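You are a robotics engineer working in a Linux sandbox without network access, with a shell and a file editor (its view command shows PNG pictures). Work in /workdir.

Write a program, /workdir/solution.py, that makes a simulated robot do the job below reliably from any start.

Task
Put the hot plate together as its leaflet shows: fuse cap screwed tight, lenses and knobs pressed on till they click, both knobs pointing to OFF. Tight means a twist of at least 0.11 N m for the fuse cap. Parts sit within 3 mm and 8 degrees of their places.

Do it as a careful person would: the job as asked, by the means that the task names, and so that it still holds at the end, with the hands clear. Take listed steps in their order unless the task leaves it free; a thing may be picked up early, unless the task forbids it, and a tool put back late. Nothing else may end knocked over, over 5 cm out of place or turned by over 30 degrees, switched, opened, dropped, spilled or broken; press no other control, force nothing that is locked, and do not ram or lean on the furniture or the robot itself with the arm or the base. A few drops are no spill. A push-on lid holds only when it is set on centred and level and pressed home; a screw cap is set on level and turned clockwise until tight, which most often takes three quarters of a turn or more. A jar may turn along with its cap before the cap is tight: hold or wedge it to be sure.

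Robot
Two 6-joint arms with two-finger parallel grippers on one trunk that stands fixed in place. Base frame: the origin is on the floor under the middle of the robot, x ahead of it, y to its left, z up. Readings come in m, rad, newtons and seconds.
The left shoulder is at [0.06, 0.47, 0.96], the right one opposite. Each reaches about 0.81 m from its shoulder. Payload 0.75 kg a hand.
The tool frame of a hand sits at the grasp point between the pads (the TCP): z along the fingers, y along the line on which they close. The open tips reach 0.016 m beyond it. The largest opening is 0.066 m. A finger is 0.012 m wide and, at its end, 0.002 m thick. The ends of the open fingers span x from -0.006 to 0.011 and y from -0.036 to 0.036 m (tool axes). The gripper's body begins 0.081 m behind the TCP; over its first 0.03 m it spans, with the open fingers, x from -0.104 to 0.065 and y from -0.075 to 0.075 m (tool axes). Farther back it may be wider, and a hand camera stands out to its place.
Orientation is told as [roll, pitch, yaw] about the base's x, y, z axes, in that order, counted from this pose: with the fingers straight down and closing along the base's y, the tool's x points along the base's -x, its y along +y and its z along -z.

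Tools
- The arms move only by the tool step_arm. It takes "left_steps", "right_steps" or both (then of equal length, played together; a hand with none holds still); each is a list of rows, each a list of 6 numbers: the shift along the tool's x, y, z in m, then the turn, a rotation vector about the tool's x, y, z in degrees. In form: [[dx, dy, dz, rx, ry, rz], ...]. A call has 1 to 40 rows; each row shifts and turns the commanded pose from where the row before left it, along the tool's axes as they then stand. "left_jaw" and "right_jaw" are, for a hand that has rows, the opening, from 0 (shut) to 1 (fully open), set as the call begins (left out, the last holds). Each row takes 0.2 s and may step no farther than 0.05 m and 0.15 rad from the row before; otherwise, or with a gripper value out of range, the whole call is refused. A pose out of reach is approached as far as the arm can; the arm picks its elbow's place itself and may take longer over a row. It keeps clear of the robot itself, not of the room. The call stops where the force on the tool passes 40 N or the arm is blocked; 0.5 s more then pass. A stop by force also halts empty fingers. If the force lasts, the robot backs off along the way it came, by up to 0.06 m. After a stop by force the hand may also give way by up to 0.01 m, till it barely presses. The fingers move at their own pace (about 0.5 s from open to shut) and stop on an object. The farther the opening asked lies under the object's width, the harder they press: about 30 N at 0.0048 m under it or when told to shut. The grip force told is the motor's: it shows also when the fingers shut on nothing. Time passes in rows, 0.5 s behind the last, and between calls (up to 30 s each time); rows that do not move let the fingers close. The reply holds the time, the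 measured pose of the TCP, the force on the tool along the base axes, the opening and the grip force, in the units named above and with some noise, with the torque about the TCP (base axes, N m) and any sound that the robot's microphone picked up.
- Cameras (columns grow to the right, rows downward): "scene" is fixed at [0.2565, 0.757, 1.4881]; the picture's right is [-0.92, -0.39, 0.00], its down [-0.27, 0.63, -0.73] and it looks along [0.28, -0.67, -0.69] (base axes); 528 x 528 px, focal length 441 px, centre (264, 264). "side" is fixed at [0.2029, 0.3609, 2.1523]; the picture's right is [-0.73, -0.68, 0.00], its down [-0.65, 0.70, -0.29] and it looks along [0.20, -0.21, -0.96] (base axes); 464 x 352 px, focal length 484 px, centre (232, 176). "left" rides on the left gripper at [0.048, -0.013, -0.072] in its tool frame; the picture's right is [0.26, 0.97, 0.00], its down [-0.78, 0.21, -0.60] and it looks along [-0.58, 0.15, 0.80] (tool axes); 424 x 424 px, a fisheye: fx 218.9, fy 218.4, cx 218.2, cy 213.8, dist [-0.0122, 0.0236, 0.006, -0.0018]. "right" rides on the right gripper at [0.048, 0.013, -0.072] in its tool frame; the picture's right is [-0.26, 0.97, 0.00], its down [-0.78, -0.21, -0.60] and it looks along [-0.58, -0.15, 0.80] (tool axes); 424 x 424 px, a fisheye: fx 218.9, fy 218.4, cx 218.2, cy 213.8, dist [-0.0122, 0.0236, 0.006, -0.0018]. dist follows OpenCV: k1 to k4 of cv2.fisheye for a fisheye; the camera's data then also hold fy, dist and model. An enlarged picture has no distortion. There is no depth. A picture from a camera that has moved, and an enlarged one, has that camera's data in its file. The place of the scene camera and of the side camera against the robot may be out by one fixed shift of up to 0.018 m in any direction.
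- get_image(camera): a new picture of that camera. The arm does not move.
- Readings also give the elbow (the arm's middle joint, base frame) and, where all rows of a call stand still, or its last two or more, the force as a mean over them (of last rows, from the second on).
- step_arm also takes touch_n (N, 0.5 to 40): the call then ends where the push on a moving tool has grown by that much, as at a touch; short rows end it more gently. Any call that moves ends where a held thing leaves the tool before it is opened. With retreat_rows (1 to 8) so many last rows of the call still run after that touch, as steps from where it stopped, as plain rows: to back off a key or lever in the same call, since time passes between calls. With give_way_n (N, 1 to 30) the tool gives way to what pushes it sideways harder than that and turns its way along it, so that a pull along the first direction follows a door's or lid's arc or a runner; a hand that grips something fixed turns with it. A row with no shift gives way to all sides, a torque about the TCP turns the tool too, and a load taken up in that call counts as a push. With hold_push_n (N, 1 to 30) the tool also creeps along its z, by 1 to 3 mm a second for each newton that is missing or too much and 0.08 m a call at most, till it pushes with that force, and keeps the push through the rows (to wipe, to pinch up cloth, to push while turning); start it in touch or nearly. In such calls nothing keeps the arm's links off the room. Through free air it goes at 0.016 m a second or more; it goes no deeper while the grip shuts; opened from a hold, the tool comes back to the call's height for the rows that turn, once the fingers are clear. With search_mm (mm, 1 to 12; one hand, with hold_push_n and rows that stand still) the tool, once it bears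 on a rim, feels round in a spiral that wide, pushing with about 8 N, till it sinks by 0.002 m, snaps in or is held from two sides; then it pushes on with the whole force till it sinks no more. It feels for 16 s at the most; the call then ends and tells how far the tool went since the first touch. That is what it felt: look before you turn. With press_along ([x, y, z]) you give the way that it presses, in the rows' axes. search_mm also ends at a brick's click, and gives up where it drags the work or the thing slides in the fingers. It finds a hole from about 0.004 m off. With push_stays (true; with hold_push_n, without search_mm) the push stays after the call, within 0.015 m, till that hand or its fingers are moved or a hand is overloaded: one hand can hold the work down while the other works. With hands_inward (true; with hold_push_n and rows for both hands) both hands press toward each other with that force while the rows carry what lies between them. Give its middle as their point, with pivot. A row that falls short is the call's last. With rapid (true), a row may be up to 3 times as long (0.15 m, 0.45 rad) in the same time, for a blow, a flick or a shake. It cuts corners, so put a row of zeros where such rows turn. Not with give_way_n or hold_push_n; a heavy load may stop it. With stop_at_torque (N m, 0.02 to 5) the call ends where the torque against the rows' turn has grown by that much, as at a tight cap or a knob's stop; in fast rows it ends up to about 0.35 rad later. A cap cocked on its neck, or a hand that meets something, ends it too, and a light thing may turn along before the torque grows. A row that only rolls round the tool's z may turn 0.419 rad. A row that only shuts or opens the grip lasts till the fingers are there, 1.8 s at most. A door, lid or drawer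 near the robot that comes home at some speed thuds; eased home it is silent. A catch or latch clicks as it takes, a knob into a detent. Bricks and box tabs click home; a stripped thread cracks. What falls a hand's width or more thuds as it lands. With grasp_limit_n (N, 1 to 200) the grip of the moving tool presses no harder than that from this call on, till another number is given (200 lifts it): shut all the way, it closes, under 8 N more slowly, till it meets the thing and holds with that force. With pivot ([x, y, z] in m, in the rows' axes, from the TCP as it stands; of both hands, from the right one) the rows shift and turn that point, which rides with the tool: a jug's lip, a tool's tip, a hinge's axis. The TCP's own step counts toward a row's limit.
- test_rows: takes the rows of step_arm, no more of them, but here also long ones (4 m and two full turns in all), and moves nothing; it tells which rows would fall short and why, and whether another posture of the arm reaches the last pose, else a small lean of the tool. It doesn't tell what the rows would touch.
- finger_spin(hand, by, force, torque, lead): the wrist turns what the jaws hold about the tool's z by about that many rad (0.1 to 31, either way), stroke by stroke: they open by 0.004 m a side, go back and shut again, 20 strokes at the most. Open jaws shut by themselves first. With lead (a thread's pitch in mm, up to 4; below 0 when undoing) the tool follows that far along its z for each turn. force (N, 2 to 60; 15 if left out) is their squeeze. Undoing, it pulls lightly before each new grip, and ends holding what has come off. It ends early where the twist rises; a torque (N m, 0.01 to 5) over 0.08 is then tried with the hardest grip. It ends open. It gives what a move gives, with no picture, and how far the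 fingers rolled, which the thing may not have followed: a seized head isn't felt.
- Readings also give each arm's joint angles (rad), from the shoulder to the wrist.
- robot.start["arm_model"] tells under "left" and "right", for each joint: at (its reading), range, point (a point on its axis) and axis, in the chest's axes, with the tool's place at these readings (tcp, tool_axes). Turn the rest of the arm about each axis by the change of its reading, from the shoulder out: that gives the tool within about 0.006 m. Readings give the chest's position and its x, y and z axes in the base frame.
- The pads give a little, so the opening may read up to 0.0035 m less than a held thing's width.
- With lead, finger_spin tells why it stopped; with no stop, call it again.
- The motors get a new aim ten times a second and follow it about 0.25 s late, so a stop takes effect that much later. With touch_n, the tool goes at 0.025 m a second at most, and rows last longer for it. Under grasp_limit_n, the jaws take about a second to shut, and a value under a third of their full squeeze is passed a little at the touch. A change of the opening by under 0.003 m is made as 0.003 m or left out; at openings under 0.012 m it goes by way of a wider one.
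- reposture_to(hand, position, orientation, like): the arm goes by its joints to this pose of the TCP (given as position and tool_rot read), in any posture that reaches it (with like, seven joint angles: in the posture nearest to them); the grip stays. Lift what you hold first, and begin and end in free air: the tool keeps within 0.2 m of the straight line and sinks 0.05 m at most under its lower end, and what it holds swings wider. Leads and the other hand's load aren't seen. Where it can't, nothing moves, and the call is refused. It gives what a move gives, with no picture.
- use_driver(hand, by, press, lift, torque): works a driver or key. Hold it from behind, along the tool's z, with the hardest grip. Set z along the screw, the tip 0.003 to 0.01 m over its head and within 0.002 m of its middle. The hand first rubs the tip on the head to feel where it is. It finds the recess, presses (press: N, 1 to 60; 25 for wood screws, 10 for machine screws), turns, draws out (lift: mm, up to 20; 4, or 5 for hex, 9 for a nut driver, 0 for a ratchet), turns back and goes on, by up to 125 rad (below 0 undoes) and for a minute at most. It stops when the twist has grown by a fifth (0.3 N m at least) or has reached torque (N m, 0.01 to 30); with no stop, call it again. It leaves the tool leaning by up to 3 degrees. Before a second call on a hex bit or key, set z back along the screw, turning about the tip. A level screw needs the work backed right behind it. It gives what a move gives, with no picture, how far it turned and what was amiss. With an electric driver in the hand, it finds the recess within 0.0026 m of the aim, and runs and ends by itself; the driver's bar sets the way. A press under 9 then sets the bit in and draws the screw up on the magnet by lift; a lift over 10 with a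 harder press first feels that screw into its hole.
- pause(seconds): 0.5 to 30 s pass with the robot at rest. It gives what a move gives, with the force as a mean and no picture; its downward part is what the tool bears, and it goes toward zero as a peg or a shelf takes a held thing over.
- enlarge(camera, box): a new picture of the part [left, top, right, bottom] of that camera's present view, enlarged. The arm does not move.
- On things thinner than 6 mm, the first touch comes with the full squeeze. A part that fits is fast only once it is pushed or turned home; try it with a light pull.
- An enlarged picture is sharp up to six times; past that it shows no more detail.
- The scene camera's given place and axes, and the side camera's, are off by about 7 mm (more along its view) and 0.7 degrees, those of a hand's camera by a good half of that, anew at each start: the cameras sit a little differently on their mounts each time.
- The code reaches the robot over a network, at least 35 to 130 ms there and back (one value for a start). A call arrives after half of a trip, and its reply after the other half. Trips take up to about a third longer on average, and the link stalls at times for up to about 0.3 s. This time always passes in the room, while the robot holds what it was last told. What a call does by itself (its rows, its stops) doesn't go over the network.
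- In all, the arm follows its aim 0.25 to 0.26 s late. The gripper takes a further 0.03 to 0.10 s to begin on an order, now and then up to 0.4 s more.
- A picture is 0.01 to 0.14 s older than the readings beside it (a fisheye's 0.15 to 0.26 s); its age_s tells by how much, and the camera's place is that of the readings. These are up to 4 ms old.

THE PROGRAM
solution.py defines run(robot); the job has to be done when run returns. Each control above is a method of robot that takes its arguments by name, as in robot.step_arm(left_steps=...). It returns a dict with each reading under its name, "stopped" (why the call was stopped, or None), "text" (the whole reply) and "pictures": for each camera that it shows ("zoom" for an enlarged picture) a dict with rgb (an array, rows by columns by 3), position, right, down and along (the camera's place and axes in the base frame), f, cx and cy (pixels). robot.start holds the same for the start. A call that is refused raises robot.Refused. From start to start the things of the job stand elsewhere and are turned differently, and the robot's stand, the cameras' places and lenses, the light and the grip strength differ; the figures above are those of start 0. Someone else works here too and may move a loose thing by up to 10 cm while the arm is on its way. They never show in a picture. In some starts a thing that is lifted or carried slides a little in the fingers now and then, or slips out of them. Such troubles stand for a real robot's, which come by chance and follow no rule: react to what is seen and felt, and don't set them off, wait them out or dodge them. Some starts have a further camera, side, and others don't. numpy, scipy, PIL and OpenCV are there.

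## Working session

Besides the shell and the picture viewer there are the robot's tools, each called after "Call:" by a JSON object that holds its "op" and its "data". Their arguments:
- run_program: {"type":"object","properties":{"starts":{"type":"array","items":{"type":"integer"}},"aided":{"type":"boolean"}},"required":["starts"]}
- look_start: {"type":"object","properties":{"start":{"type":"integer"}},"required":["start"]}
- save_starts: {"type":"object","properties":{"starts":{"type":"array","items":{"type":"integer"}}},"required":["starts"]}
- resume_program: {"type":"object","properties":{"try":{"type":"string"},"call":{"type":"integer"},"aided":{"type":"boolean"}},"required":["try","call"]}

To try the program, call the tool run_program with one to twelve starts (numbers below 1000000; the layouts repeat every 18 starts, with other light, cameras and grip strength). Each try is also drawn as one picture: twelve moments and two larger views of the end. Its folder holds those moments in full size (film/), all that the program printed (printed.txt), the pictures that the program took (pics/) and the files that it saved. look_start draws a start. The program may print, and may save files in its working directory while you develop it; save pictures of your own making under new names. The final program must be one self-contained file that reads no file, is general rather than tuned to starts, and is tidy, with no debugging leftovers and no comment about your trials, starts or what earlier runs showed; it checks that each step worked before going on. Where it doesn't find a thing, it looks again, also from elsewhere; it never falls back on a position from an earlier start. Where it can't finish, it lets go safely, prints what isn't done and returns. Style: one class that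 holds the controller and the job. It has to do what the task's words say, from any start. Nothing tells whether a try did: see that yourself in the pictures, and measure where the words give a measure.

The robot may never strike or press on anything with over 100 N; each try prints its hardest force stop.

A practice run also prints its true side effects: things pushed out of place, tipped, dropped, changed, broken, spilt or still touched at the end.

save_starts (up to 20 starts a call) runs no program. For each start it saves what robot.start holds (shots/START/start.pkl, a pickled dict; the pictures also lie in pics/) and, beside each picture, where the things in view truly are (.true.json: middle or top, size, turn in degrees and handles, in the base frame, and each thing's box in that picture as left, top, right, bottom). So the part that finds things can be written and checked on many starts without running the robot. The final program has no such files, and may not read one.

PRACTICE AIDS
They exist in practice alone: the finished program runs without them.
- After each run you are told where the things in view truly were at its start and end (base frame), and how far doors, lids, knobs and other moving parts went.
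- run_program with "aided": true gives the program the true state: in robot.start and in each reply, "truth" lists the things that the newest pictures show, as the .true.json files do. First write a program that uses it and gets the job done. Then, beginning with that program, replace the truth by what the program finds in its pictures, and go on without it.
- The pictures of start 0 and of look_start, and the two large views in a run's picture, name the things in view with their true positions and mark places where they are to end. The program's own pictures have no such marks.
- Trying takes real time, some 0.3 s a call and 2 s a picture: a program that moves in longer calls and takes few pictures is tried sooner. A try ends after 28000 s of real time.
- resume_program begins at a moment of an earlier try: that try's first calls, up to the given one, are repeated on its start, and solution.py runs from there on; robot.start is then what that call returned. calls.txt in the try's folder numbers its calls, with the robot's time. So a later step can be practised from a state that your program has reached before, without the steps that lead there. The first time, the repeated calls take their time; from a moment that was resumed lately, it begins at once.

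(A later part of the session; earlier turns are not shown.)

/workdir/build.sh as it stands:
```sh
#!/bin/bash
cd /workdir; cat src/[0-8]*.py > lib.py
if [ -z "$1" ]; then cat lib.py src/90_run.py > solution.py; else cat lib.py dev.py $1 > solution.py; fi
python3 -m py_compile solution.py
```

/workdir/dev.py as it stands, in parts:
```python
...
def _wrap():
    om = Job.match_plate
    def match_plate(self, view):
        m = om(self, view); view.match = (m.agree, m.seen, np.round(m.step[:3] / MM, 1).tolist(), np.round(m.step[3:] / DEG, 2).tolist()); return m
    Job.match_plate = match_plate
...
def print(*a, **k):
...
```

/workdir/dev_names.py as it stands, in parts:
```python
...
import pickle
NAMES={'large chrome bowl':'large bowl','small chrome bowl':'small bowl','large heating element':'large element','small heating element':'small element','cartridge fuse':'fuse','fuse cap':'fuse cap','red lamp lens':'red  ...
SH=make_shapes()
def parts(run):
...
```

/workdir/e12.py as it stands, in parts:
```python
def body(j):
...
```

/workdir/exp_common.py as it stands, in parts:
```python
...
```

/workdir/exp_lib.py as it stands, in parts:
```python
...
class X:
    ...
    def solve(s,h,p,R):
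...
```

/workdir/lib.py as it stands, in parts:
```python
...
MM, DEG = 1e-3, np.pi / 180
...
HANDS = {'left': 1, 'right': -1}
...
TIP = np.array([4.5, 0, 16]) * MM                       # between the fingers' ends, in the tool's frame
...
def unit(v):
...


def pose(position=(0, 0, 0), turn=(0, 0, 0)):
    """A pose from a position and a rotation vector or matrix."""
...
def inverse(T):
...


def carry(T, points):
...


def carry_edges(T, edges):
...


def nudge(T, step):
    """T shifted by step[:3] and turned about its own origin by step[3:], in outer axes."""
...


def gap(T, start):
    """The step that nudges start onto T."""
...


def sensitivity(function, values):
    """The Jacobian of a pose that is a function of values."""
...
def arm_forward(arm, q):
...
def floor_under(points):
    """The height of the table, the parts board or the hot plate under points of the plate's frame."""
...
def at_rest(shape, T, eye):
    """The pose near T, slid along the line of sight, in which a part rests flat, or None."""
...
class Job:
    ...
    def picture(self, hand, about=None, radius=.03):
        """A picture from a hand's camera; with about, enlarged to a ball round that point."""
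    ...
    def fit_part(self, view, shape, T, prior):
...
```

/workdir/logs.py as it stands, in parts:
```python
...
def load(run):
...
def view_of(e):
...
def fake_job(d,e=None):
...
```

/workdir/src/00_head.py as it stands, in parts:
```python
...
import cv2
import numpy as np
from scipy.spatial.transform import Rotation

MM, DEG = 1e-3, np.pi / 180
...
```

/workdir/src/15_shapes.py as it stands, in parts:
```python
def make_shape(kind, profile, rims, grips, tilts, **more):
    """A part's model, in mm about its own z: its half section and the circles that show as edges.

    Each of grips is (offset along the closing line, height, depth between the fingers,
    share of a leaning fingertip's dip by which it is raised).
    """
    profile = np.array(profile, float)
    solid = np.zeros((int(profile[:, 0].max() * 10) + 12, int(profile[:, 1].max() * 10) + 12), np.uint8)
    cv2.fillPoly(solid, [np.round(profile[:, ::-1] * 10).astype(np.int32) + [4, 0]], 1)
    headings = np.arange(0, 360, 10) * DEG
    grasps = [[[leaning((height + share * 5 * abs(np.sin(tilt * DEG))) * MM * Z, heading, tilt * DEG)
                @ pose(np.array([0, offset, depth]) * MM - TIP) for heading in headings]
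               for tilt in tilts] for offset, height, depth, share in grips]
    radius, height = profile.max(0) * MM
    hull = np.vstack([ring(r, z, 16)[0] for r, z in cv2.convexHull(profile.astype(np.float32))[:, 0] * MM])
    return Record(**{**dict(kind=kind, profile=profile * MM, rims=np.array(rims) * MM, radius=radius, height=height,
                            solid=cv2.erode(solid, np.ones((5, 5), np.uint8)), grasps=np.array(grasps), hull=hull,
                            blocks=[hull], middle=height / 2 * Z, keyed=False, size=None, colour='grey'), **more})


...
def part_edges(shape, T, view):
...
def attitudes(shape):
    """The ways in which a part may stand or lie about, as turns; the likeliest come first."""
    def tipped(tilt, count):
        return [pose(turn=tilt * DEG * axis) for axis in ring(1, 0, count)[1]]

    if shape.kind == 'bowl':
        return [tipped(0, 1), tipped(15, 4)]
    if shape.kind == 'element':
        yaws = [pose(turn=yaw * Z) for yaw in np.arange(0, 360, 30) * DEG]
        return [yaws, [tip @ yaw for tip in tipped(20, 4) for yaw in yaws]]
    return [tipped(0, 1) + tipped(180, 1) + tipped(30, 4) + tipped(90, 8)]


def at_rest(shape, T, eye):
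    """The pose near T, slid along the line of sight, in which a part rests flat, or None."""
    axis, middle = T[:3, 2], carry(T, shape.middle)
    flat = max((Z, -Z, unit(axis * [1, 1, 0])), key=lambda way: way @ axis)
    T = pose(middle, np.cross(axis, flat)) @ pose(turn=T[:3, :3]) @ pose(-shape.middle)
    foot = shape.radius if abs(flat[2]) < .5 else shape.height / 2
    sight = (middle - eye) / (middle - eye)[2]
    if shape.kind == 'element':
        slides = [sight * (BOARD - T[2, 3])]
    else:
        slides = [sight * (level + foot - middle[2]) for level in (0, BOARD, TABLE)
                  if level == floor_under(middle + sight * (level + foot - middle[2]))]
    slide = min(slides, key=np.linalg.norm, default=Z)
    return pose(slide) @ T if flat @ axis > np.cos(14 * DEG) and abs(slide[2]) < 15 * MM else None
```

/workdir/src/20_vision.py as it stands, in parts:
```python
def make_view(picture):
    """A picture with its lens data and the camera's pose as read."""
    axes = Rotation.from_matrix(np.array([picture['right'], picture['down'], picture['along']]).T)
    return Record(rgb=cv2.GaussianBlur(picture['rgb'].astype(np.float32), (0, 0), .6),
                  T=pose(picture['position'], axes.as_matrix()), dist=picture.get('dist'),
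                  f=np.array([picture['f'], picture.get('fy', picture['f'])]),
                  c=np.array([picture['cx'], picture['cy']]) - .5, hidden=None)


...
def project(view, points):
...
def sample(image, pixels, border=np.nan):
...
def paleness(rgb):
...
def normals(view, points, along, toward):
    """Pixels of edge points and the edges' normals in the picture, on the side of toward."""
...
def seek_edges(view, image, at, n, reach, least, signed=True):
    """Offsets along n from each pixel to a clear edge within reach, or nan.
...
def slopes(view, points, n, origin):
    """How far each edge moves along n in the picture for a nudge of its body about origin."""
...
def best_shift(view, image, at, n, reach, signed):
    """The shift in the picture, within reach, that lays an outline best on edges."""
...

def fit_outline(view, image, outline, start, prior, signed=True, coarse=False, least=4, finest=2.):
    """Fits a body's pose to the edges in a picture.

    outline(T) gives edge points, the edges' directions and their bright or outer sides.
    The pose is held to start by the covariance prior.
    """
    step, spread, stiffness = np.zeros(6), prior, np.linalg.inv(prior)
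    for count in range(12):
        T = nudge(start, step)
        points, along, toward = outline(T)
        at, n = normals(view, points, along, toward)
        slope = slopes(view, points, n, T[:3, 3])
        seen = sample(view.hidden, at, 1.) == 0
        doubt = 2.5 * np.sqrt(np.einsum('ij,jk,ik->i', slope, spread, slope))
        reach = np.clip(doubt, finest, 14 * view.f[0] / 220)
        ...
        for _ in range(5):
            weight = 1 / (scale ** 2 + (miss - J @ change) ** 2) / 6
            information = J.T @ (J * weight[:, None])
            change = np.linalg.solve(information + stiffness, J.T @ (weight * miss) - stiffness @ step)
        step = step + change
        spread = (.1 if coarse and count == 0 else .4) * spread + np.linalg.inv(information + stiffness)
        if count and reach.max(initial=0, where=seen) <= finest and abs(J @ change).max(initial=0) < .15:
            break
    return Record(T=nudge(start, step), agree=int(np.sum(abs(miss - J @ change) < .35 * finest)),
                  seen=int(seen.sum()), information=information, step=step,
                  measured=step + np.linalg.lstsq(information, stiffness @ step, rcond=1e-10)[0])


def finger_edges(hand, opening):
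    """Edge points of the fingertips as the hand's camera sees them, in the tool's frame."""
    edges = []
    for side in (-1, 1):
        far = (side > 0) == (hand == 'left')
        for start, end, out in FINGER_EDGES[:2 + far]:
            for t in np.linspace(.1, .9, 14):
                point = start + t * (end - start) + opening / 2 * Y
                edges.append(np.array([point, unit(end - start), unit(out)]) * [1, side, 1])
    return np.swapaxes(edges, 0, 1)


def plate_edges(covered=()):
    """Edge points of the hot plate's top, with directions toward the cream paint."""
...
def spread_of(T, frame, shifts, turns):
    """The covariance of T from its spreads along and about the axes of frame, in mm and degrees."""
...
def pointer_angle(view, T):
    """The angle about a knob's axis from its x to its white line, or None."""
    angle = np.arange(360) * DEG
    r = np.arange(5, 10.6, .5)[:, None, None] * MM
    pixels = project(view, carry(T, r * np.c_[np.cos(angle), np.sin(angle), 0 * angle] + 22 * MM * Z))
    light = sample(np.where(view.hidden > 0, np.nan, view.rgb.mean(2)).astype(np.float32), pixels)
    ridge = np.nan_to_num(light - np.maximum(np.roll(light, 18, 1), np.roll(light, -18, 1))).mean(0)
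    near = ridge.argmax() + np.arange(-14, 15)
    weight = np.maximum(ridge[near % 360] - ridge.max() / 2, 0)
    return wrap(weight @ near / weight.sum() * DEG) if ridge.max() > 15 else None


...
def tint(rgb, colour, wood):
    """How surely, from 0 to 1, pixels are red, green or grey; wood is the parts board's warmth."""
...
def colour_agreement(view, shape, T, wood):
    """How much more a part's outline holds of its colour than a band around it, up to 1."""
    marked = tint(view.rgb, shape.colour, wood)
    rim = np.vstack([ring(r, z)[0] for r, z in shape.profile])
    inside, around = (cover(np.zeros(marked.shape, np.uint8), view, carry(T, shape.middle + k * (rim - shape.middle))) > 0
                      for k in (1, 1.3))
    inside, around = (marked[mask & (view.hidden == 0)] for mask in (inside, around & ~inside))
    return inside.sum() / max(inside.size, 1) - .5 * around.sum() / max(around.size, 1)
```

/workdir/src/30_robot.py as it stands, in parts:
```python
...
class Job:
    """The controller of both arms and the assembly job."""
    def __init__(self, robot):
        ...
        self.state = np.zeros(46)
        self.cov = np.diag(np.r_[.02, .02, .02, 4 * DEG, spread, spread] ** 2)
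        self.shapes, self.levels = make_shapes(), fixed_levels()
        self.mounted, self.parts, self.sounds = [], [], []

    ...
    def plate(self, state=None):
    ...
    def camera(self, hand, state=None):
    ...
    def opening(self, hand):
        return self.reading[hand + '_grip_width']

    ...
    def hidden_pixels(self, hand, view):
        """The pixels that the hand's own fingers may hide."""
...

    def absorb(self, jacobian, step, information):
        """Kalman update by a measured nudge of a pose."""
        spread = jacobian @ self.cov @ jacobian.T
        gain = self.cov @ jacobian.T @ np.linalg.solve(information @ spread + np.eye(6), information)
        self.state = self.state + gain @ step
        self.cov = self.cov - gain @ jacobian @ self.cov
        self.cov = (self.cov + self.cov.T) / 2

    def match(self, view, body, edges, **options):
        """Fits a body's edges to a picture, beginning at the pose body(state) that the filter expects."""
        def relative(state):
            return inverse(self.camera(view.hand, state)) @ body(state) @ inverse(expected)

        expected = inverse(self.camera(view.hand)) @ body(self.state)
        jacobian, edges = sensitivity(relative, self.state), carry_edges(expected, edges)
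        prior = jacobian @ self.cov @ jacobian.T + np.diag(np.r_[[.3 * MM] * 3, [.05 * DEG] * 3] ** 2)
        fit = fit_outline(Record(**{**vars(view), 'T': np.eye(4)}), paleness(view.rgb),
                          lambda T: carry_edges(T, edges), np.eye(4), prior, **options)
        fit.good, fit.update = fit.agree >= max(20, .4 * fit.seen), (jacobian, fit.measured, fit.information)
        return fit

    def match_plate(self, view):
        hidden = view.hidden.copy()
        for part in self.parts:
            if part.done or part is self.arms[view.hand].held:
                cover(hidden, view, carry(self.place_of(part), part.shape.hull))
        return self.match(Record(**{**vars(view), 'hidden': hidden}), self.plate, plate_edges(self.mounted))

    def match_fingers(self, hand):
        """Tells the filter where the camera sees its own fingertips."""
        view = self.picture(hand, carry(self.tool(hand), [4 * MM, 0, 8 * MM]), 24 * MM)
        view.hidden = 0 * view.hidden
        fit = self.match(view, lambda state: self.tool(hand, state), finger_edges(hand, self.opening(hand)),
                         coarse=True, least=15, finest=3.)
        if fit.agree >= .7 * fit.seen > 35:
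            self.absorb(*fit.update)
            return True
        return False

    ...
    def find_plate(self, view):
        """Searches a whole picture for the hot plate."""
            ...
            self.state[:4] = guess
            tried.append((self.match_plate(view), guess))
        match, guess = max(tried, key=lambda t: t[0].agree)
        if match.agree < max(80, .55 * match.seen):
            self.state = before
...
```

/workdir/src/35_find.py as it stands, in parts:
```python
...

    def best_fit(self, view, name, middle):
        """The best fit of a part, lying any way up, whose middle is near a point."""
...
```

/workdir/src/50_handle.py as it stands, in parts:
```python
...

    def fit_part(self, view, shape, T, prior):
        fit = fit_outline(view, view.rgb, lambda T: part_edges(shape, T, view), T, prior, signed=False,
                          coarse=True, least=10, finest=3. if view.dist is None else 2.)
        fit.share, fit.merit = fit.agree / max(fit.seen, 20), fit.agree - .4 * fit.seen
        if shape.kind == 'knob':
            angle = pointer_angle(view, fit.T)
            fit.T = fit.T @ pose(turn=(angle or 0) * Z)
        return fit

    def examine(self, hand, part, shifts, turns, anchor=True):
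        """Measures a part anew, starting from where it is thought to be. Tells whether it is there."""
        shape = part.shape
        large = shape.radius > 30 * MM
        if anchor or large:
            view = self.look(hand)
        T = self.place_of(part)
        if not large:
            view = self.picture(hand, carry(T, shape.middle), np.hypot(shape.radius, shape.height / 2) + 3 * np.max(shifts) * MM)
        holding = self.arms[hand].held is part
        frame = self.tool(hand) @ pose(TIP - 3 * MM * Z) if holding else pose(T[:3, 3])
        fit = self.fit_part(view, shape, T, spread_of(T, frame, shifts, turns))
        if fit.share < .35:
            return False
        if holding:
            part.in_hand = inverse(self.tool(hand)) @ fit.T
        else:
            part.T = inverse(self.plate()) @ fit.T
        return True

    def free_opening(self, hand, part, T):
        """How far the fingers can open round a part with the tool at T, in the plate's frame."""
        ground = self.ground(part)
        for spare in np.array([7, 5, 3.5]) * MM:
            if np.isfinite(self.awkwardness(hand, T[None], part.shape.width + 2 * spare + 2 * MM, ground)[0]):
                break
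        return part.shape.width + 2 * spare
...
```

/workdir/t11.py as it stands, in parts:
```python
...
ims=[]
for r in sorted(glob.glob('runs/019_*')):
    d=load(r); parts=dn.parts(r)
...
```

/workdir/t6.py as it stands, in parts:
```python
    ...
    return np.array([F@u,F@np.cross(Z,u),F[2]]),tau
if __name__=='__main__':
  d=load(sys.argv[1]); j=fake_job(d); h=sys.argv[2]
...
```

View /workdir/tmp/a.png

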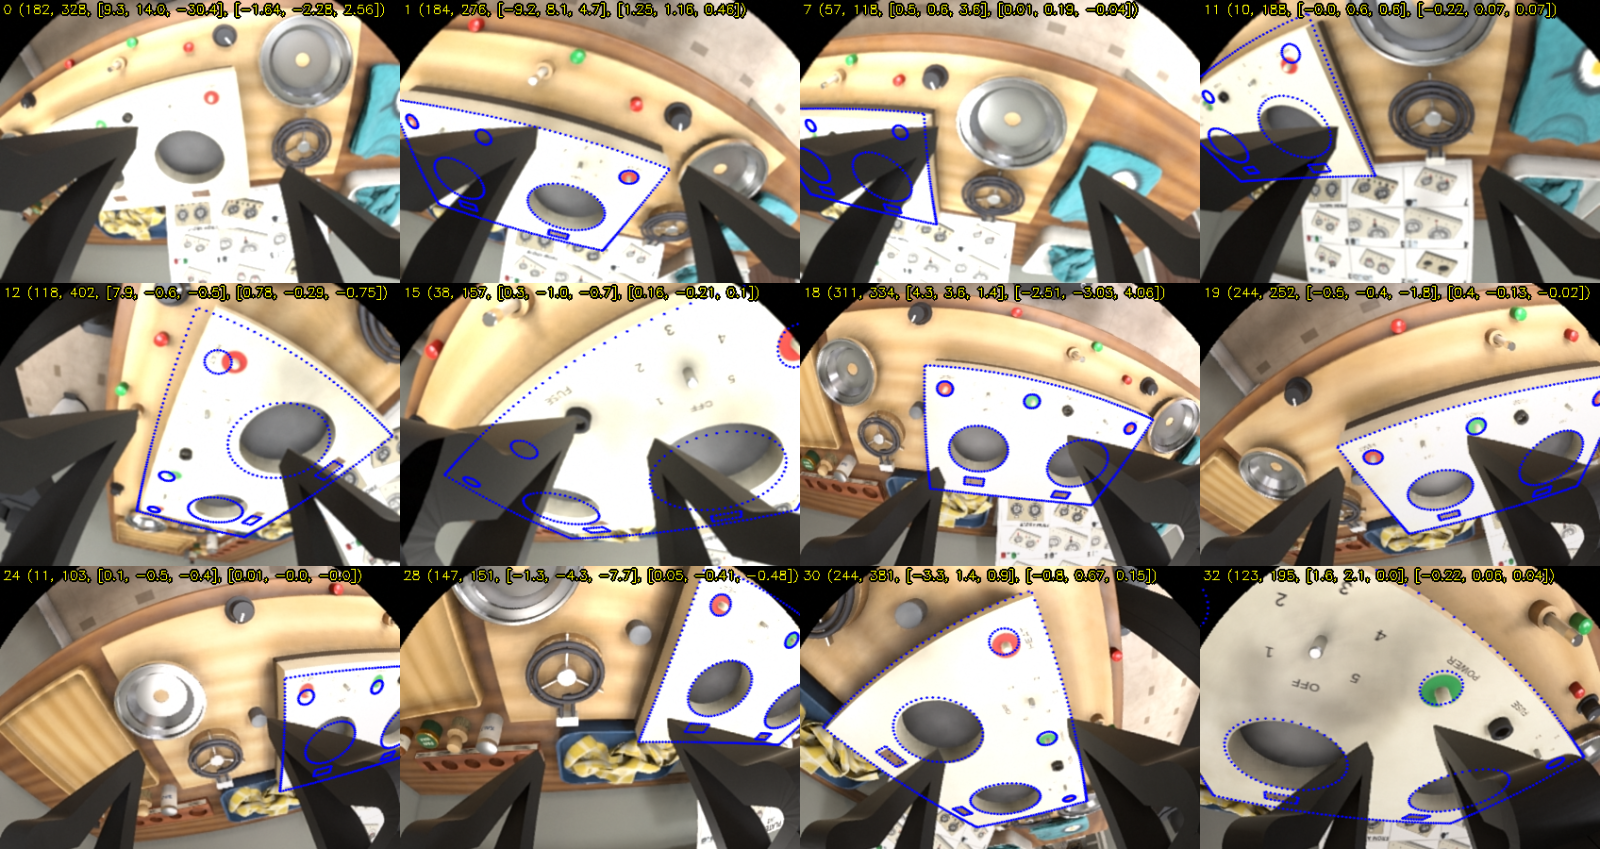

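```bash
cd /workdir && python3 - <<'E'
p='src/20_vision.py'; s=open(p).read()
s=s.replace("""def fit_outline(view, image, outline, start, prior, signed=True, coarse=False, least=4, finest=2.):""",
"""def fit_outline(view, image, outline, start, prior, step=(0,) * 6, signed=True, coarse=False, least=4, finest=2.):""")
s=s.replace("""    The pose is held to start by the covariance prior.
""","""    The pose is held to start by the covariance prior; the search begins a step away from it.
""")
s=s.replace("step, spread, stiffness = np.zeros(6), prior, np.linalg.inv(prior)","step, spread, stiffness = np.array(step, float), prior, np.linalg.inv(prior)")
s=s.replace("""    return Record(T=nudge(start, step), agree=int(np.sum(abs(miss - J @ change) < .35 * finest)),
                  seen=int(seen.sum()), information=information, step=step,
""","""    agree = int(np.sum(abs(miss - J @ change) < .35 * finest))
    return Record(T=nudge(start, step), agree=agree, seen=int(seen.sum()), share=agree / max(seen.sum(), 30),
                  information=information, step=step,
""")
open(p,'w').write(s)
p='src/30_robot.py'; s=open(p).read()
a=s.index("    def absorb("); b=s.index("    def match_plate(")
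s=s[:a]+'''    def absorb(self, jacobian, step, information):
        """Kalman update by a measured nudge of a pose. A great surprise loosens the filter first."""
        for _ in range(4):
            weight = np.linalg.solve(information @ jacobian @ self.cov @ jacobian.T + np.eye(6), information)
            if step @ weight @ step < 25:
                break
            self.cov = self.cov + .03 * self.first_cov
        gain = self.cov @ jacobian.T @ np.linalg.solve(information @ jacobian @ self.cov @ jacobian.T + np.eye(6), information)
        self.state = self.state + gain @ step
        self.cov = self.cov - gain @ jacobian @ self.cov
        self.cov = (self.cov + self.cov.T) / 2

    def match(self, view, body, edges, tries=12, **options):
        """Fits a body's edges to a picture, beginning at the pose body(state) that the filter expects.

        While the fit is poor, it is tried again from places round about.
        """
        def relative(state):
            return inverse(self.camera(view.hand, state)) @ body(state) @ inverse(expected)

        expected = inverse(self.camera(view.hand)) @ body(self.state)
        jacobian, edges = sensitivity(relative, self.state), carry_edges(expected, edges)
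        own, image, best = Record(**{**vars(view), 'T': np.eye(4)}), paleness(view.rgb), None
        for count in range(tries):
            prior = jacobian @ (self.cov + count * .02 * self.first_cov) @ jacobian.T
            prior += np.diag(np.r_[[.3 * MM] * 3, [.05 * DEG] * 3] ** 2)
            step = min(count, 1) * np.linalg.cholesky(prior) @ self.random.normal(0, .7, 6)
            if count % 2:
                step = .3 * step + best.step
            fit = fit_outline(own, image, lambda T: carry_edges(T, edges), np.eye(4), prior, step, **options)
            if best is None or fit.agree > 1.1 * best.agree + 3:
                best = fit
            if best.share > .8:
                break
        best.good, best.update = best.share > .65, (jacobian, best.measured, best.information)
        return best

'''+s[b:]
s=s.replace("""    def match_plate(self, view):""","""    def match_plate(self, view, tries=12):""")
s=s.replace("self.plate, plate_edges(self.mounted))","self.plate, plate_edges(self.mounted), tries)")
s=s.replace("""        self.cov = np.diag(np.r_[.02, .02, .02, 4 * DEG, spread, spread] ** 2)
""","""        self.cov = self.first_cov = np.diag(np.r_[.02, .02, .02, 4 * DEG, spread, spread] ** 2)
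        self.cov, self.random = self.cov.copy(), np.random.default_rng(0)
""")
s=s.replace("tried.append((self.match_plate(view), guess))","tried.append((self.match_plate(view, 4), guess))")
s=s.replace("if match.agree < max(80, .55 * match.seen):","if match.agree < max(120, .72 * match.seen):")
s=s.replace("if fit.agree >= .7 * fit.seen > 35:","if fit.good and fit.seen > 50:")
open(p,'w').write(s)
p='src/50_handle.py'; s=open(p).read()
s=s.replace("fit.share, fit.merit = fit.agree / max(fit.seen, 20), fit.agree - .4 * fit.seen","fit.merit = fit.agree - .4 * fit.seen")
open(p,'w').write(s)
p='dev.py'; s=open(p).read()
s=s.replace("""    def match_plate(self, view):
        m = om(self, view); view.match = (m.agree, m.seen, np.round(m.step[:3] / MM, 1).tolist(), np.round(m.step[3:] / DEG, 2).tolist()); return m""",
"""    def match_plate(self, view, *a):
        m = om(self, view, *a)
        if m.agree > getattr(view, 'match', [-1])[0]: view.match = (m.agree, m.seen, np.round(m.step[:3] / MM, 1).tolist(), np.round(m.step[3:] / DEG, 2).tolist())
        return m""")
open(p,'w').write(s)
E
./build.sh "exp_common.py e12.py"; cat > t13.py <<'E'
from logs import *
import time
def replay(d):
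    j=Job(Record(start=d['start'])); out=[]
    for e in d['log']:
        if 'dist' not in e['raw'] and e['tag']!='tips': continue
        for h,arm in j.arms.items():
            travel=gap(arm_forward(arm,e['q'][h]),arm_forward(arm,arm.q)); keep=np.exp(-np.linalg.norm(travel*[1,1,1,.15,.15,.15])/.2)
            j.state[arm.local]*=keep; j.cov[arm.local]*=keep; j.cov[:,arm.local]*=keep; j.cov[arm.local,arm.local]+=np.diag(j.local_spread**2*(1-keep**2)); arm.q=e['q'][h]
        h=e['hand']; j.reading=dict(j.reading); j.reading[h+'_grip_width']=e['opening']; j.mounted=e['mounted']; v=view_of(e); v.T=j.camera(h); v.hidden=j.hidden_pixels(h,v); j.picture=lambda *a,**k:v
        if e['tag']=='tips':
            om=j.match; r=[]; j.match=lambda *a,**k:(r.append(om(*a,**k)),r[-1])[1]; j.match_fingers(h); del j.match; out.append(f'T{r[0].share:.2f}')
        elif not j.located: out.append(str(j.find_plate(v)))
        else:
            m=j.match_plate(v); out.append(f'{m.share:.2f}')
            if m.good: j.absorb(*m.update)
            e['after'],e['plate'],e['T']=j.state.copy(),j.plate(),j.camera(h)
    return j,out
if __name__=='__main__':
  for r in sorted(glob.glob('runs/019_*')):
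    t0=time.time(); j,out=replay(load(r)); print(r[-2:],round(time.time()-t0),*out,j.state[:4])
E
python3 t13.py
```

```text
19 1 True 0.86 0.89 0.89 0.96 0.88 T1.00 0.91 0.90 0.95 0.96 0.93 0.89 T1.00 [0.512 0.011 0.813 0.009]
21 1 True 0.90 0.87 0.78 0.93 0.80 T0.77 0.97 0.98 0.97 0.99 0.92 0.93 T0.95 [ 0.561 -0.002  0.814 -0.011]
22 1 True 0.91 0.93 0.91 0.94 0.96 T0.95 0.84 0.97 0.95 0.97 0.91 0.90 T1.00 [ 0.51   0.054  0.814 -0.001]
23 1 True 0.92 0.95 0.94 0.94 0.94 T1.00 0.80 0.64 0.71 0.96 0.91 0.93 T1.00 [0.511 0.011 0.813 0.012]
28 1 True 0.91 0.96 0.87 0.95 0.87 T0.98 0.76 0.96 0.95 0.98 0.92 0.93 T1.00 [ 0.51   0.003  0.812 -0.008]
29 1 True 0.90 0.95 0.96 0.95 0.91 T0.94 0.90 0.98 0.85 0.97 0.92 0.96 T0.98 [ 0.509  0.003  0.814 -0.008]
30 5 False False False False True 0.69 T0.59 0.94 0.97 0.92 0.99 0.95 0.91 T1.00 [ 0.551 -0.047  0.812 -0.004]
31 1 True 0.90 0.90 0.85 0.93 0.90 T0.94 0.82 0.98 0.90 0.97 0.89 0.92 T1.00 [ 0.512  0.001  0.814 -0.011]
32 1 True 0.86 0.88 0.87 0.94 0.87 T0.97 0.96 0.97 0.92 0.97 0.93 0.90 T1.00 [ 0.554  0.001  0.813 -0.008]
35 1 True 0.87 0.92 0.92 0.95 0.92 T1.00 0.89 0.93 0.96 0.96 0.91 0.92 T0.95 [ 0.51  -0.04   0.814  0.006]
```

```bash
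cd /workdir && python3 - <<'E'
p='src/20_vision.py'; s=open(p).read()
a=s.index("def fit_outline("); b=s.index("def finger_edges(")
s=s[:a]+'''def fit_outline(view, image, outline, start, prior, step=(0,) * 6, signed=True, coarse=False, least=4, finest=2.):
    """Fits a body's pose to the edges in a picture.

    outline(T) gives edge points, the edges' directions and their bright or outer sides.
    The pose is held to start by the covariance prior; the search begins a step away from it.
    A seventh unknown is the number of pixels by which glare shifts all edges.
    """
    spread = block_diag(prior, .5 ** 2 if signed else .15 ** 2)
    step, stiffness = np.r_[step, 0.], np.linalg.inv(spread)
    for count in range(12):
        T = nudge(start, step[:6])
        points, along, toward = outline(T)
        at, n = normals(view, points, along, toward)
        at, slope = at + (step[6] - .18 * signed) * n, np.c_[slopes(view, points, n, T[:3, 3]), np.ones(len(at))]
        seen = sample(view.hidden, at, 1.) == 0
        doubt = 2.5 * np.sqrt(np.einsum('ij,jk,ik->i', slope, spread, slope))
        reach = np.clip(doubt, finest, 14 * view.f[0] / 220)
        found = np.full(len(at), np.nan)
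        if coarse and count == 0:
            found = n @ best_shift(view, image, at, n, np.clip(np.percentile(doubt, 75), 4, 150), signed)
        elif seen.any():
            found[seen] = seek_edges(view, image, at[seen], n[seen], reach[seen], least, signed)
        use = np.isfinite(found)
        J, miss, scale = slope[use], found[use], np.maximum(reach[use] / 5, .175 * finest)
        change = np.zeros(7)
        for _ in range(5):
            weight = 1 / (scale ** 2 + (miss - J @ change) ** 2) / 6
            information = J.T @ (J * weight[:, None])
            change = np.linalg.solve(information + stiffness, J.T @ (weight * miss) - stiffness @ step)
        step = step + change
        spread = (.1 if coarse and count == 0 else .4) * spread + np.linalg.inv(information + stiffness)
        if count and reach.max(initial=0, where=seen) <= finest and abs(J @ change).max(initial=0) < .15:
            break
    agree = int(np.sum(abs(miss - J @ change) < .35 * finest))
    information = information[:6, :6] - np.outer(*[information[6, :6]] * 2) / (information + stiffness)[6, 6]
    return Record(T=nudge(start, step[:6]), agree=agree, seen=int(seen.sum()), share=agree / max(seen.sum(), 30),
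                  information=information, step=step[:6], glare=step[6],
                  measured=step[:6] + np.linalg.lstsq(information, (stiffness @ step)[:6], rcond=1e-10)[0])


'''+s[b:]
open(p,'w').write(s)
p='src/00_head.py'; s=open(p).read()
s=s.replace("import numpy as np\n","import numpy as np\nfrom scipy.linalg import block_diag\n")
open(p,'w').write(s)
E
./build.sh "exp_common.py e12.py"; sed -i "s/out.append(f'{m.share:.2f}')/out.append(f'{m.share:.2f}\/{m.glare:.1f}')/; s/T{r\[0\].share:.2f}/T{r[0].share:.2f}\/{r[0].glare:.1f}/" t13.py;  python3 t13.py | grep -E "^(19|21|23|30)"
```

```text
19 1 True 0.87/-0.1 0.97/-0.2 0.91/-0.1 0.95/-0.0 0.88/0.1 T1.00/0.4 0.93/-0.2 0.95/-0.3 0.99/-0.3 0.96/-0.3 0.94/-0.1 0.91/-0.1 T1.00/0.2 [0.513 0.011 0.812 0.01 ]
21 1 True 0.90/-0.2 0.90/-0.2 0.84/-0.3 0.93/-0.1 0.81/-0.2 T0.83/0.3 0.97/-0.0 0.98/-0.0 0.95/-0.1 0.98/-0.1 0.92/-0.0 0.94/0.1 T0.95/0.2 [ 0.561 -0.002  0.813 -0.012]
23 1 True 0.90/-0.0 0.92/-0.1 0.94/-0.1 0.94/0.0 0.94/0.1 T1.00/0.4 0.81/-0.3 0.86/-0.6 0.92/-0.5 0.97/-0.2 0.92/-0.1 0.92/-0.0 T1.00/0.2 [0.512 0.01  0.813 0.013]
30 2 False True 0.45/-0.8 0.70/-0.3 0.91/-0.3 0.90/-0.5 T0.80/-0.0 0.94/-0.1 0.96/-0.1 0.94/-0.2 0.98/-0.2 0.94/-0.1 0.90/0.1 T1.00/0.3 [ 0.555 -0.049  0.812 -0.007]
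```

```bash
cd /workdir && cat > t14.py <<'E'
from logs import *
d=load(sys.argv[1]); j=fake_job(d); C=d['calls']; rest=None
for a,c in zip(C,C[1:]):
    for h in HANDS:
        if np.any(c[h][0]!=a[h][0]) and c['reply'][h+'_grip_width']<.002 and 'lens' in c['tag']:
            arm=j.arms[h]; q=c[h][1]; F=c['reply'][h+'_contact_force']
            if F[2]<5 and (rest is None or a['reply'][h+'_contact_force'][2]<5): rest=q; first=True; continue
            p=lambda q:carry(arm_forward(arm,q),TIP)
            if first: print(c['tag'],h,'q',rest); first=False
            print('  dq',((q-rest)*1e3).round(1),'lag',((c[h][0]-q)*1e3).round(0),'tip',((p(q)-p(rest))*1e3).round(1),'F',F,c['reply'].get('heard',''))
E
python3 t14.py 018_start2 | head -40
```

```text
red lens left q [ 0.658  0.841  0.964  0.042  1.213 -0.046]
  dq [-1.2 -1.8  5.   2.5 -7.7 -4.2] lag [-1. 16.  7. -0. -4.  1.] tip [ 0.5 -0.1 -0.3] F [5.1, -4.8, 9.5] 
  dq [ -1.   -6.4  14.2   0.6 -14.3  -3.9] lag [-0. 31.  2. -5. 12. -1.] tip [ 0.2  0.5 -0.4] F [9.5, -7.3, 12.9] 
  dq [ -1.5  -7.2  17.1   0.3 -16.7  -5.1] lag [ 0. 38.  2. -6. 15.  0.] tip [ 0.3  0.9 -0.8] F [4.6, -3.5, 14.4] 
  dq [ -0.5  -6.4  17.1  -3.8 -12.9  -5.3] lag [-1. 44.  5. -4. 13. -0.] tip [-0.4  1.7 -1.4] F [-6.5, 3.1, 15.3] 
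  dq [  0.3  -5.1  15.5  -6.8 -12.4  -5.8] lag [-1. 49. 10. -3. 14.  0.] tip [-0.1  1.7 -1.7] F [7.8, -7.1, 19.6] 
  dq [  1.2  -7.3  20.2  -8.8 -16.4  -5.1] lag [-2. 58.  8. -4. 19. -1.] tip [-0.3  1.7 -1.8] F [-0.7, -0.3, 21.6] 
  dq [  1.4  -7.1  20.1  -9.  -16.5  -5.9] lag [-3. 64. 11. -6. 20. -0.] tip [-0.4  1.6 -1.9] F [-0.5, -0.7, 23.1] 
  dq [  2.8  -7.   20.1 -12.8 -16.7  -5.5] lag [-4. 70. 14. -4. 22. -1.] tip [-0.4  1.6 -2. ] F [-5.5, 2.8, 25.3] 
  dq [  3.6  -6.6  20.2 -15.7 -17.   -4.1] lag [-5. 76. 17. -3. 24. -3.] tip [-0.3  1.7 -2.2] F [5.5, -6.2, 32.1] 
  dq [  3.7  -6.6  20.3 -15.8 -16.3  -4.5] lag [-5. 83. 20. -5. 24. -2.] tip [-0.5  1.8 -2.3] F [-7.9, 4.9, 30.3] 
  dq [  4.   -6.1  19.2 -17.2 -15.   -4.1] lag [-5. 89. 25. -6. 24. -3.] tip [-0.5  1.9 -2.3] F [-2.9, 2.3, 33.8] 
  dq [  5.1  -9.5  20.1 -17.9 -18.1  -2.4] lag [-1. 13.  4. -1.  5. -2.] tip [-0.1  1.  -0.5] F [2.5, -2.1, 4.7] 
green lens right q [ 0.72   0.83   0.996 -0.005  1.068 -0.014]
  dq [-1.6  0.2  3.2  7.4  2.  -3.1] lag [ 2. 27.  8. -5.  7.  3.] tip [-1.3 -0.6 -1.3] F [8.3, 7.9, 12.1] 
  dq [-2.2 -1.1  5.4  8.9  2.3 -3.7] lag [ 2. 35.  9. -6. 10.  4.] tip [-1.7 -1.  -1.3] F [-3.6, -2.9, 11.5] 
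  dq [-2.4  0.7  1.7  9.   5.8 -2.9] lag [ 2. 40. 16. -6.  9.  3.] tip [-1.5 -1.  -1.3] F [1.8, 1.9, 15.5] 
  dq [-1.1  1.1  0.4  5.7  9.1 -2. ] lag [ 1. 46. 21. -3.  9.  2.] tip [-1.9 -1.1 -1.2] F [-6.4, -5.9, 17.2] 
  dq [-1.   1.8 -0.2  5.8  9.1 -1.9] lag [ 1. 52. 25. -3. 12.  2.] tip [-1.9 -1.  -1.4] F [-0.2, -0.5, 21.6] 
  dq [-1.   0.6  1.1  5.7 12.4 -1.9] lag [ 1. 60. 27. -2. 11.  2.] tip [-2.6 -1.6 -1.3] F [-8.0, -7.0, 20.5] 
  dq [-2.2  0.5 -0.1  8.8 11.7 -2.2] lag [ 1. 10.  6. -3.  4.  0.] tip [-2.1 -1.4 -0.8] F [0.0, -0.5, 6.1] 
  dq [ -2.4  -2.3 -22.   10.6  77.3  -1.7] lag [  1. -13.  -9.  -5.   5.   4.] tip [-7.8 -6.   5.4] F [-1.7, 0.3, -5.5] 
red lens right q [ 0.525  0.693  1.243 -0.005  1.183 -0.014]
  dq [ 0.1 -0.  -0.1  0.1 -1.4 -2. ] lag [  1.  15.   5.   0. -12.   1.] tip [0.3 0.2 0. ] F [-4.0, -2.6, 8.2] 
  dq [-0.2  0.9 -0.5  1.9 -0.1 -5.4] lag [ 0. 24. 10. -0. -1.  4.] tip [-0.1  0.3 -0.4] F [-7.2, -5.0, 10.4] 
  dq [-0.6  1.4  3.   1.5 -4.6 -5.1] lag [ 1. 29. 10.  1.  4.  3.] tip [-0.1 -0.1 -1.6] F [4.6, 3.1, 14.1] snap
  dq [-0.7  0.8  3.   1.6 -3.1 -6.6] lag [ 0.  9.  4.  0. -1.  2.] tip [-0.3 -0.2 -1.2] F [-7.1, -5.2, 4.3] 
```

```bash
cd /workdir && cat >> src/35_find.py <<'E'

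    def rested(self, view, shape, fit):
        """The fit made anew with the part resting flat, if that suits the picture as well."""
        back = inverse(self.plate())
        T = at_rest(shape, back @ fit.T, carry(back, view.T[:3, 3]))
        if T is None:
            return fit
        T = self.plate() @ T
        firm = self.fit_part(view, shape, T, spread_of(T, pose(T[:3, 3]), (2, 2, .6), (.6, .6, 3)))
        return firm if firm.agree > .88 * fit.agree else fit
E
./build.sh "exp_common.py e12.py"; cat > t15.py <<'E'
from logs import *
import dev_names as dn, time, warnings, t13; warnings.simplefilter('ignore')
rows=[]
for r in sorted(glob.glob('runs/019_*')):
    d=load(r); parts=dn.parts(r); t13.replay(d); last=None
    for k,e in enumerate(d['log']):
        if 'dist' in e['raw']: last=e
        if e['tag'].startswith('z') and 'after' in last:
            n=e['tag'][2:]; j=fake_job(d,e); j.state=last['after']; s=j.shapes[n]
            if s.radius>.03: continue
            v=view_of(e); v.T=last['T']; cands=[p for p in parts if p.name==n]
            p=min(cands,key=lambda p:np.linalg.norm(project(v,carry(j.plate()@p.T,p.c))-212)); x=carry(p.T,p.c); eye=carry(inverse(j.plate()),v.T[:3,3]); cos=unit(eye-x)[2]
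            z=floor_under(x)+s.height/2; x0=x+(x-eye)*(z-x[2])/(x-eye)[2]+np.random.randn(3)*[.002,.002,0]
            f=j.rested(v,s,j.best_fit(v,n,carry(j.plate(),x0))); T=inverse(j.plate())@f.T; err=(carry(T,p.c)-x)*1e3; tilt=np.arccos(np.clip(T[2,2],-1,1))/DEG
            riv=[j.best_fit(v,m,carry(j.plate(),x0)) for m in ({'knob':['fuse cap'],'fuse cap':['knob']}.get(n,[]))]
            rows.append((n,f.share,np.linalg.norm(err),abs(tilt-p.true['tilt']),f.merit-riv[0].merit if riv else 99,colour_agreement(v,s,f.T,.36),f'{r[-2:]}/{k} cos {cos:.2f} {err.round(0)} tilt {tilt:.0f}/{p.true["tilt"]}'))
for n in sorted({r[0] for r in rows}):
    R=[r for r in rows if r[0]==n]; A=np.array([r[1:6] for r in R]); print(n,len(R),'share',np.percentile(A[:,0],[0,10,50]).round(2),'err',np.percentile(A[:,1],[50,90]).round(1),'col',np.percentile(A[:,4],[0,10,50]).round(2))
    for r in R:
        if r[2]>4 or r[3]>6 or r[4]<10: print('    %.2f rival %.0f'%(r[1],r[4]),r[6])
E
python3 t15.py
```

```text
fuse 27 share [0.49 0.58 0.73] err [0.5 1. ] col [0.1  0.12 0.24]
    0.49 rival 99 19/21 cos 0.86 [0. 0. 0.] tilt 180/0
    0.76 rival 99 22/6 cos 0.92 [-0.  0.  0.] tilt 180/0
    0.73 rival 99 22/23 cos 0.86 [ 0.  0. -0.] tilt 180/0
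    0.76 rival 99 23/17 cos 0.87 [ 0.  0. -0.] tilt 180/0
    0.72 rival 99 28/21 cos 0.87 [-0.  0.  0.] tilt 180/0
    0.76 rival 99 30/4 cos 0.89 [ 2. -0.  1.] tilt 6/0
    0.63 rival 99 31/4 cos 0.90 [-1. -0.  0.] tilt 180/0
    0.56 rival 99 35/6 cos 0.91 [-1.  0.  0.] tilt 180/0
fuse cap 22 share [0.59 0.63 0.76] err [0.8 1.4] col [0.59 0.65 0.78]
    0.84 rival 53 35/21 cos 0.95 [ 2. -4. -2.] tilt 22/0
green lens 21 share [0.7  0.81 0.88] err [0.4 1. ] col [0.77 0.79 0.87]
    1.00 rival 99 28/23 cos 0.96 [ 2. -1. -4.] tilt 16/0
    0.92 rival 99 30/3 cos 0.96 [ 3. -0. -4.] tilt 18/0
knob 48 share [0.44 0.52 0.68] err [0.6 1.7] col [0.41 0.69 0.78]
    0.44 rival -3 21/17 cos 0.89 [ 0.  0. -0.] tilt 0/0
    0.93 rival 22 23/18 cos 0.96 [  2.  -0. -18.] tilt 170/0
    0.50 rival 1 28/13 cos 0.89 [ 4. -0. -6.] tilt 163/31
    0.86 rival 43 29/4 cos 0.95 [ -0.   1. -16.] tilt 169/0
    0.50 rival 6 29/21 cos 0.90 [ 0. -0. -1.] tilt 33/32
    0.71 rival 72 30/9 cos 0.88 [ 7.  3. -0.] tilt 0/0
    0.47 rival 9 32/18 cos 0.85 [ 0.  0. -0.] tilt 0/0
red lens 52 share [0.74 0.85 0.93] err [0.5 1.1] col [0.61 0.65 0.75]
    0.98 rival 99 21/4 cos 0.97 [ 1. -1. -3.] tilt 15/0
    0.98 rival 99 28/14 cos 0.97 [-2. -1. -4.] tilt 16/0
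    0.93 rival 99 30/10 cos 0.82 [ 7.  3. -0.] tilt 0/0
    1.00 rival 99 35/5 cos 0.97 [ 1. -0. -2.] tilt 14/0
```

```bash
cd /workdir && python3 - <<'E'
p='src/35_find.py'; s=open(p).read()
a=s.index("    def best_fit(")
s=s[:a]+'''    def fit_part(self, view, shape, T, prior):
        """Fits a part's outline, and gives the fit a merit by which to compare it with others."""
        fit = fit_outline(view, view.rgb, lambda T: part_edges(shape, T, view), T, prior, signed=False,
                          coarse=True, least=10, finest=3. if view.dist is None else 2.)
        fit.merit = fit.share + fit.agree / 250
        if shape.kind not in ('element', 'fuse'):
            fit.merit += colour_agreement(view, shape, fit.T, self.wood)
        if shape.kind == 'knob':
            angle = pointer_angle(view, fit.T)
            fit.T, fit.merit = fit.T @ pose(turn=(angle or 0) * Z), fit.merit + .3 * (angle is not None)
            fit.pointer = angle is not None
        return fit

    def fit_loose(self, view, shape, T, shifts, turns):
        """Fits a part that lies about; resting flat is preferred where it suits the picture."""
        fit = self.fit_part(view, shape, T, spread_of(T, pose(carry(T, shape.middle)), shifts, turns))
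        back = inverse(self.plate())
        T = at_rest(shape, back @ fit.T, carry(back, view.T[:3, 3]))
        if T is None:
            return fit
        T = self.plate() @ T
        flat = self.fit_part(view, shape, T, spread_of(T, pose(T[:3, 3]), (2, 2, .6), (.6, .6, 3)))
        flat.merit += .2
        return max(fit, flat, key=lambda fit: fit.merit)

    def best_fit(self, view, shape, middle):
        """The best fit of a part, lying any way up, whose middle is near a point."""
        fits = []
        for turns in attitudes(shape):
            if not any(fit.share > .65 for fit in fits):
                for turn in turns:
                    T = pose(middle, self.state[3] * Z) @ turn @ pose(-shape.height / 2 * Z)
                    fits.append(self.fit_loose(view, shape, T, 8 if shape.large else 4, (8, 8, 12)))
        return max(fits, key=lambda fit: fit.merit)
'''
open(p,'w').write(s)
p='src/50_handle.py'; s=open(p).read()
a=s.index("    def fit_part("); b=s.index("    def examine(")
s=s[:a]+s[b:]
open(p,'w').write(s)
p='src/15_shapes.py'; s=open(p).read()
s=s.replace("keyed=False, size=None, colour='grey'), **more})","keyed=False, size=None, colour='grey',\n                            large=radius > 30 * MM), **more})")
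s=s.replace("flat @ axis > np.cos(14 * DEG)","flat @ axis > np.cos(24 * DEG)")
s=s.replace("tipped(20, 4) for yaw","tipped(20, 6) for yaw")
s=s.replace("""    T = pose(middle, np.cross(axis, flat)) @""","""    T = pose(middle, unit(np.cross(axis, flat)) * np.arccos(min(flat @ axis, 1))) @""")
open(p,'w').write(s)
p='src/20_vision.py'; s=open(p).read()
s=s.replace("""    angle = np.arange(360) * DEG
""","""    if unit(view.T[:3, 3] - T[:3, 3]) @ T[:3, 2] < .25:
        return None
    angle = np.arange(360) * DEG
""")
s=s.replace("""    marked = tint(view.rgb, shape.colour, wood)
""","""    marked = view.tints.get(shape.colour)
    if marked is None:
        marked = view.tints[shape.colour] = tint(view.rgb, shape.colour, wood)
""")
s=s.replace("- .5, hidden=None)","- .5, hidden=None, tints={})")
open(p,'w').write(s)
p='src/30_robot.py'; s=open(p).read()
s=s.replace("self.mounted, self.parts, self.sounds = [], [], []","self.mounted, self.parts, self.sounds, self.wood = [], [], [], .36")
open(p,'w').write(s)
p='t15.py'; s=open(p).read()
s=s.replace("j.rested(v,s,j.best_fit(v,n,carry(j.plate(),x0)))","j.best_fit(v,s,carry(j.plate(),x0))").replace("j.best_fit(v,m,","j.best_fit(v,j.shapes[m],").replace("r[4]<10","r[4]<.2").replace("rival %.0f","rival %.2f")
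s=s.replace("            rows.append","            if n=='fuse': tilt=min(tilt,180-tilt)\n            rows.append").replace("colour_agreement(v,s,f.T,.36)","f.merit").replace("'col'","'merit'")
open(p,'w').write(s)
E
./build.sh "exp_common.py e12.py"; time python3 t15.py
```

```text
fuse 27 share [0.52 0.58 0.73] err [0.4 0.9] merit [0.9  0.98 1.19]
fuse cap 22 share [0.64 0.64 0.76] err [0.8 1.4] merit [1.76 1.86 2.06]
    0.66 rival 0.60 32/29 cos 0.94 [-2.  4. -0.] tilt 23/0
    0.80 rival 0.80 35/21 cos 0.95 [ 2. -3. -1.] tilt 21/0
green lens 21 share [0.7  0.79 0.89] err [0.4 1. ] merit [1.89 2.05 2.16]
    1.00 rival 99.00 19/22 cos 0.99 [ 1.  0. -0.] tilt 10/0
    1.00 rival 99.00 28/23 cos 0.96 [ 2. -1. -3.] tilt 16/0
    0.89 rival 99.00 31/28 cos 0.95 [ 1.  3. -5.] tilt 19/0
knob 48 share [0.42 0.52 0.68] err [0.6 1.1] merit [1.45 2.19 2.58]
    0.71 rival 1.32 30/9 cos 0.88 [ 7.  3. -0.] tilt 0/0
red lens 52 share [0.62 0.87 0.93] err [0.5 1.1] merit [1.85 1.95 2.13]
    0.98 rival 99.00 21/4 cos 0.97 [ 1. -1. -3.] tilt 15/0
    1.00 rival 99.00 28/14 cos 0.97 [-3. -1. -4.] tilt 16/0
    0.94 rival 99.00 30/10 cos 0.82 [ 7.  3. -0.] tilt 0/0
    1.00 rival 99.00 35/5 cos 0.97 [ 1. -0. -2.] tilt 15/0
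real	5m26.749s
user	5m12.923s
sys	0m20.019s
```

```bash
cd /workdir && cat > t16.py <<'E'
from logs import *
import dev_names as dn, time, warnings, t13; warnings.simplefilter('ignore')
for r,ks in (('32',[29]),('35',[21,5]),('19',[22,6,9]),('28',[23,14,13]),('31',[28]),('21',[4]),('29',[21,27])):
    r='runs/019_start'+r; d=load(r); parts=dn.parts(r); t13.replay(d); last=None
    for k,e in enumerate(d['log']):
        if 'dist' in e['raw']: last=e
        if k in ks:
            n=e['tag'][2:]; j=fake_job(d,e); j.state=last['after']; s=j.shapes[n]
            v=view_of(e); v.T=last['T']; cands=[p for p in parts if p.name==n]
            p=min(cands,key=lambda p:np.linalg.norm(project(v,carry(j.plate()@p.T,p.c))-212)); x=carry(p.T,p.c); F=[]
            of=j.fit_part; j.fit_part=lambda *a:(F.append(of(*a)),F[-1])[1]
            j.best_fit(v,s,carry(j.plate(),x)); F.sort(key=lambda f:-f.merit); tl=lambda f:np.arccos(np.clip(f.T[2,2],-1,1))/DEG
            fl=[f for f in F if min(abs(tl(f)-a) for a in (0,90,180))<2.5]; fr=[f for f in F if f not in fl] if 0 else [f for f in F if not any(f is g for g in fl)]
            print(r[-2:],k,n,p.true['tilt'],*[f'| tilt {tl(f):.0f} m {f.merit:.2f} {f.agree}/{f.seen}' for f in (fl[:1]+fr[:1])])
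E
python3 t16.py
```

```text
32 29 fuse cap 0 | tilt 0 m 1.83 66/112 | tilt 23 m 1.88 66/101
35 5 red lens 0 | tilt 0 m 2.12 56/66 | tilt 14 m 2.13 60/60
35 21 fuse cap 0 | tilt 0 m 2.05 80/111 | tilt 21 m 2.10 82/99
19 6 knob 28 | tilt 180 m 1.72 54/117 | tilt 28 m 2.43 150/227
19 9 knob 28 | tilt 180 m 1.85 58/98 | tilt 28 m 2.52 167/237
19 22 green lens 0 | tilt 0 m 2.16 55/66 | tilt 10 m 2.19 61/61
28 13 knob 31 | tilt 90 m 1.24 30/155 | tilt 29 m 1.49 62/141
28 14 red lens 0 | tilt 0 m 2.05 41/45 | tilt 29 m 1.54 29/52
28 23 green lens 0 | tilt 0 m 2.05 53/66 | tilt 16 m 2.18 61/61
31 28 green lens 0 | tilt 0 m 2.06 58/67 | tilt 19 m 2.02 51/59
21 4 red lens 0 | tilt 0 m 2.01 50/67 | tilt 15 m 2.12 59/60
29 21 knob 32 | tilt 180 m 1.65 49/116 | tilt 31 m 2.11 118/230
29 27 knob 32 | tilt 180 m 1.72 51/98 | tilt 33 m 2.21 135/237
```

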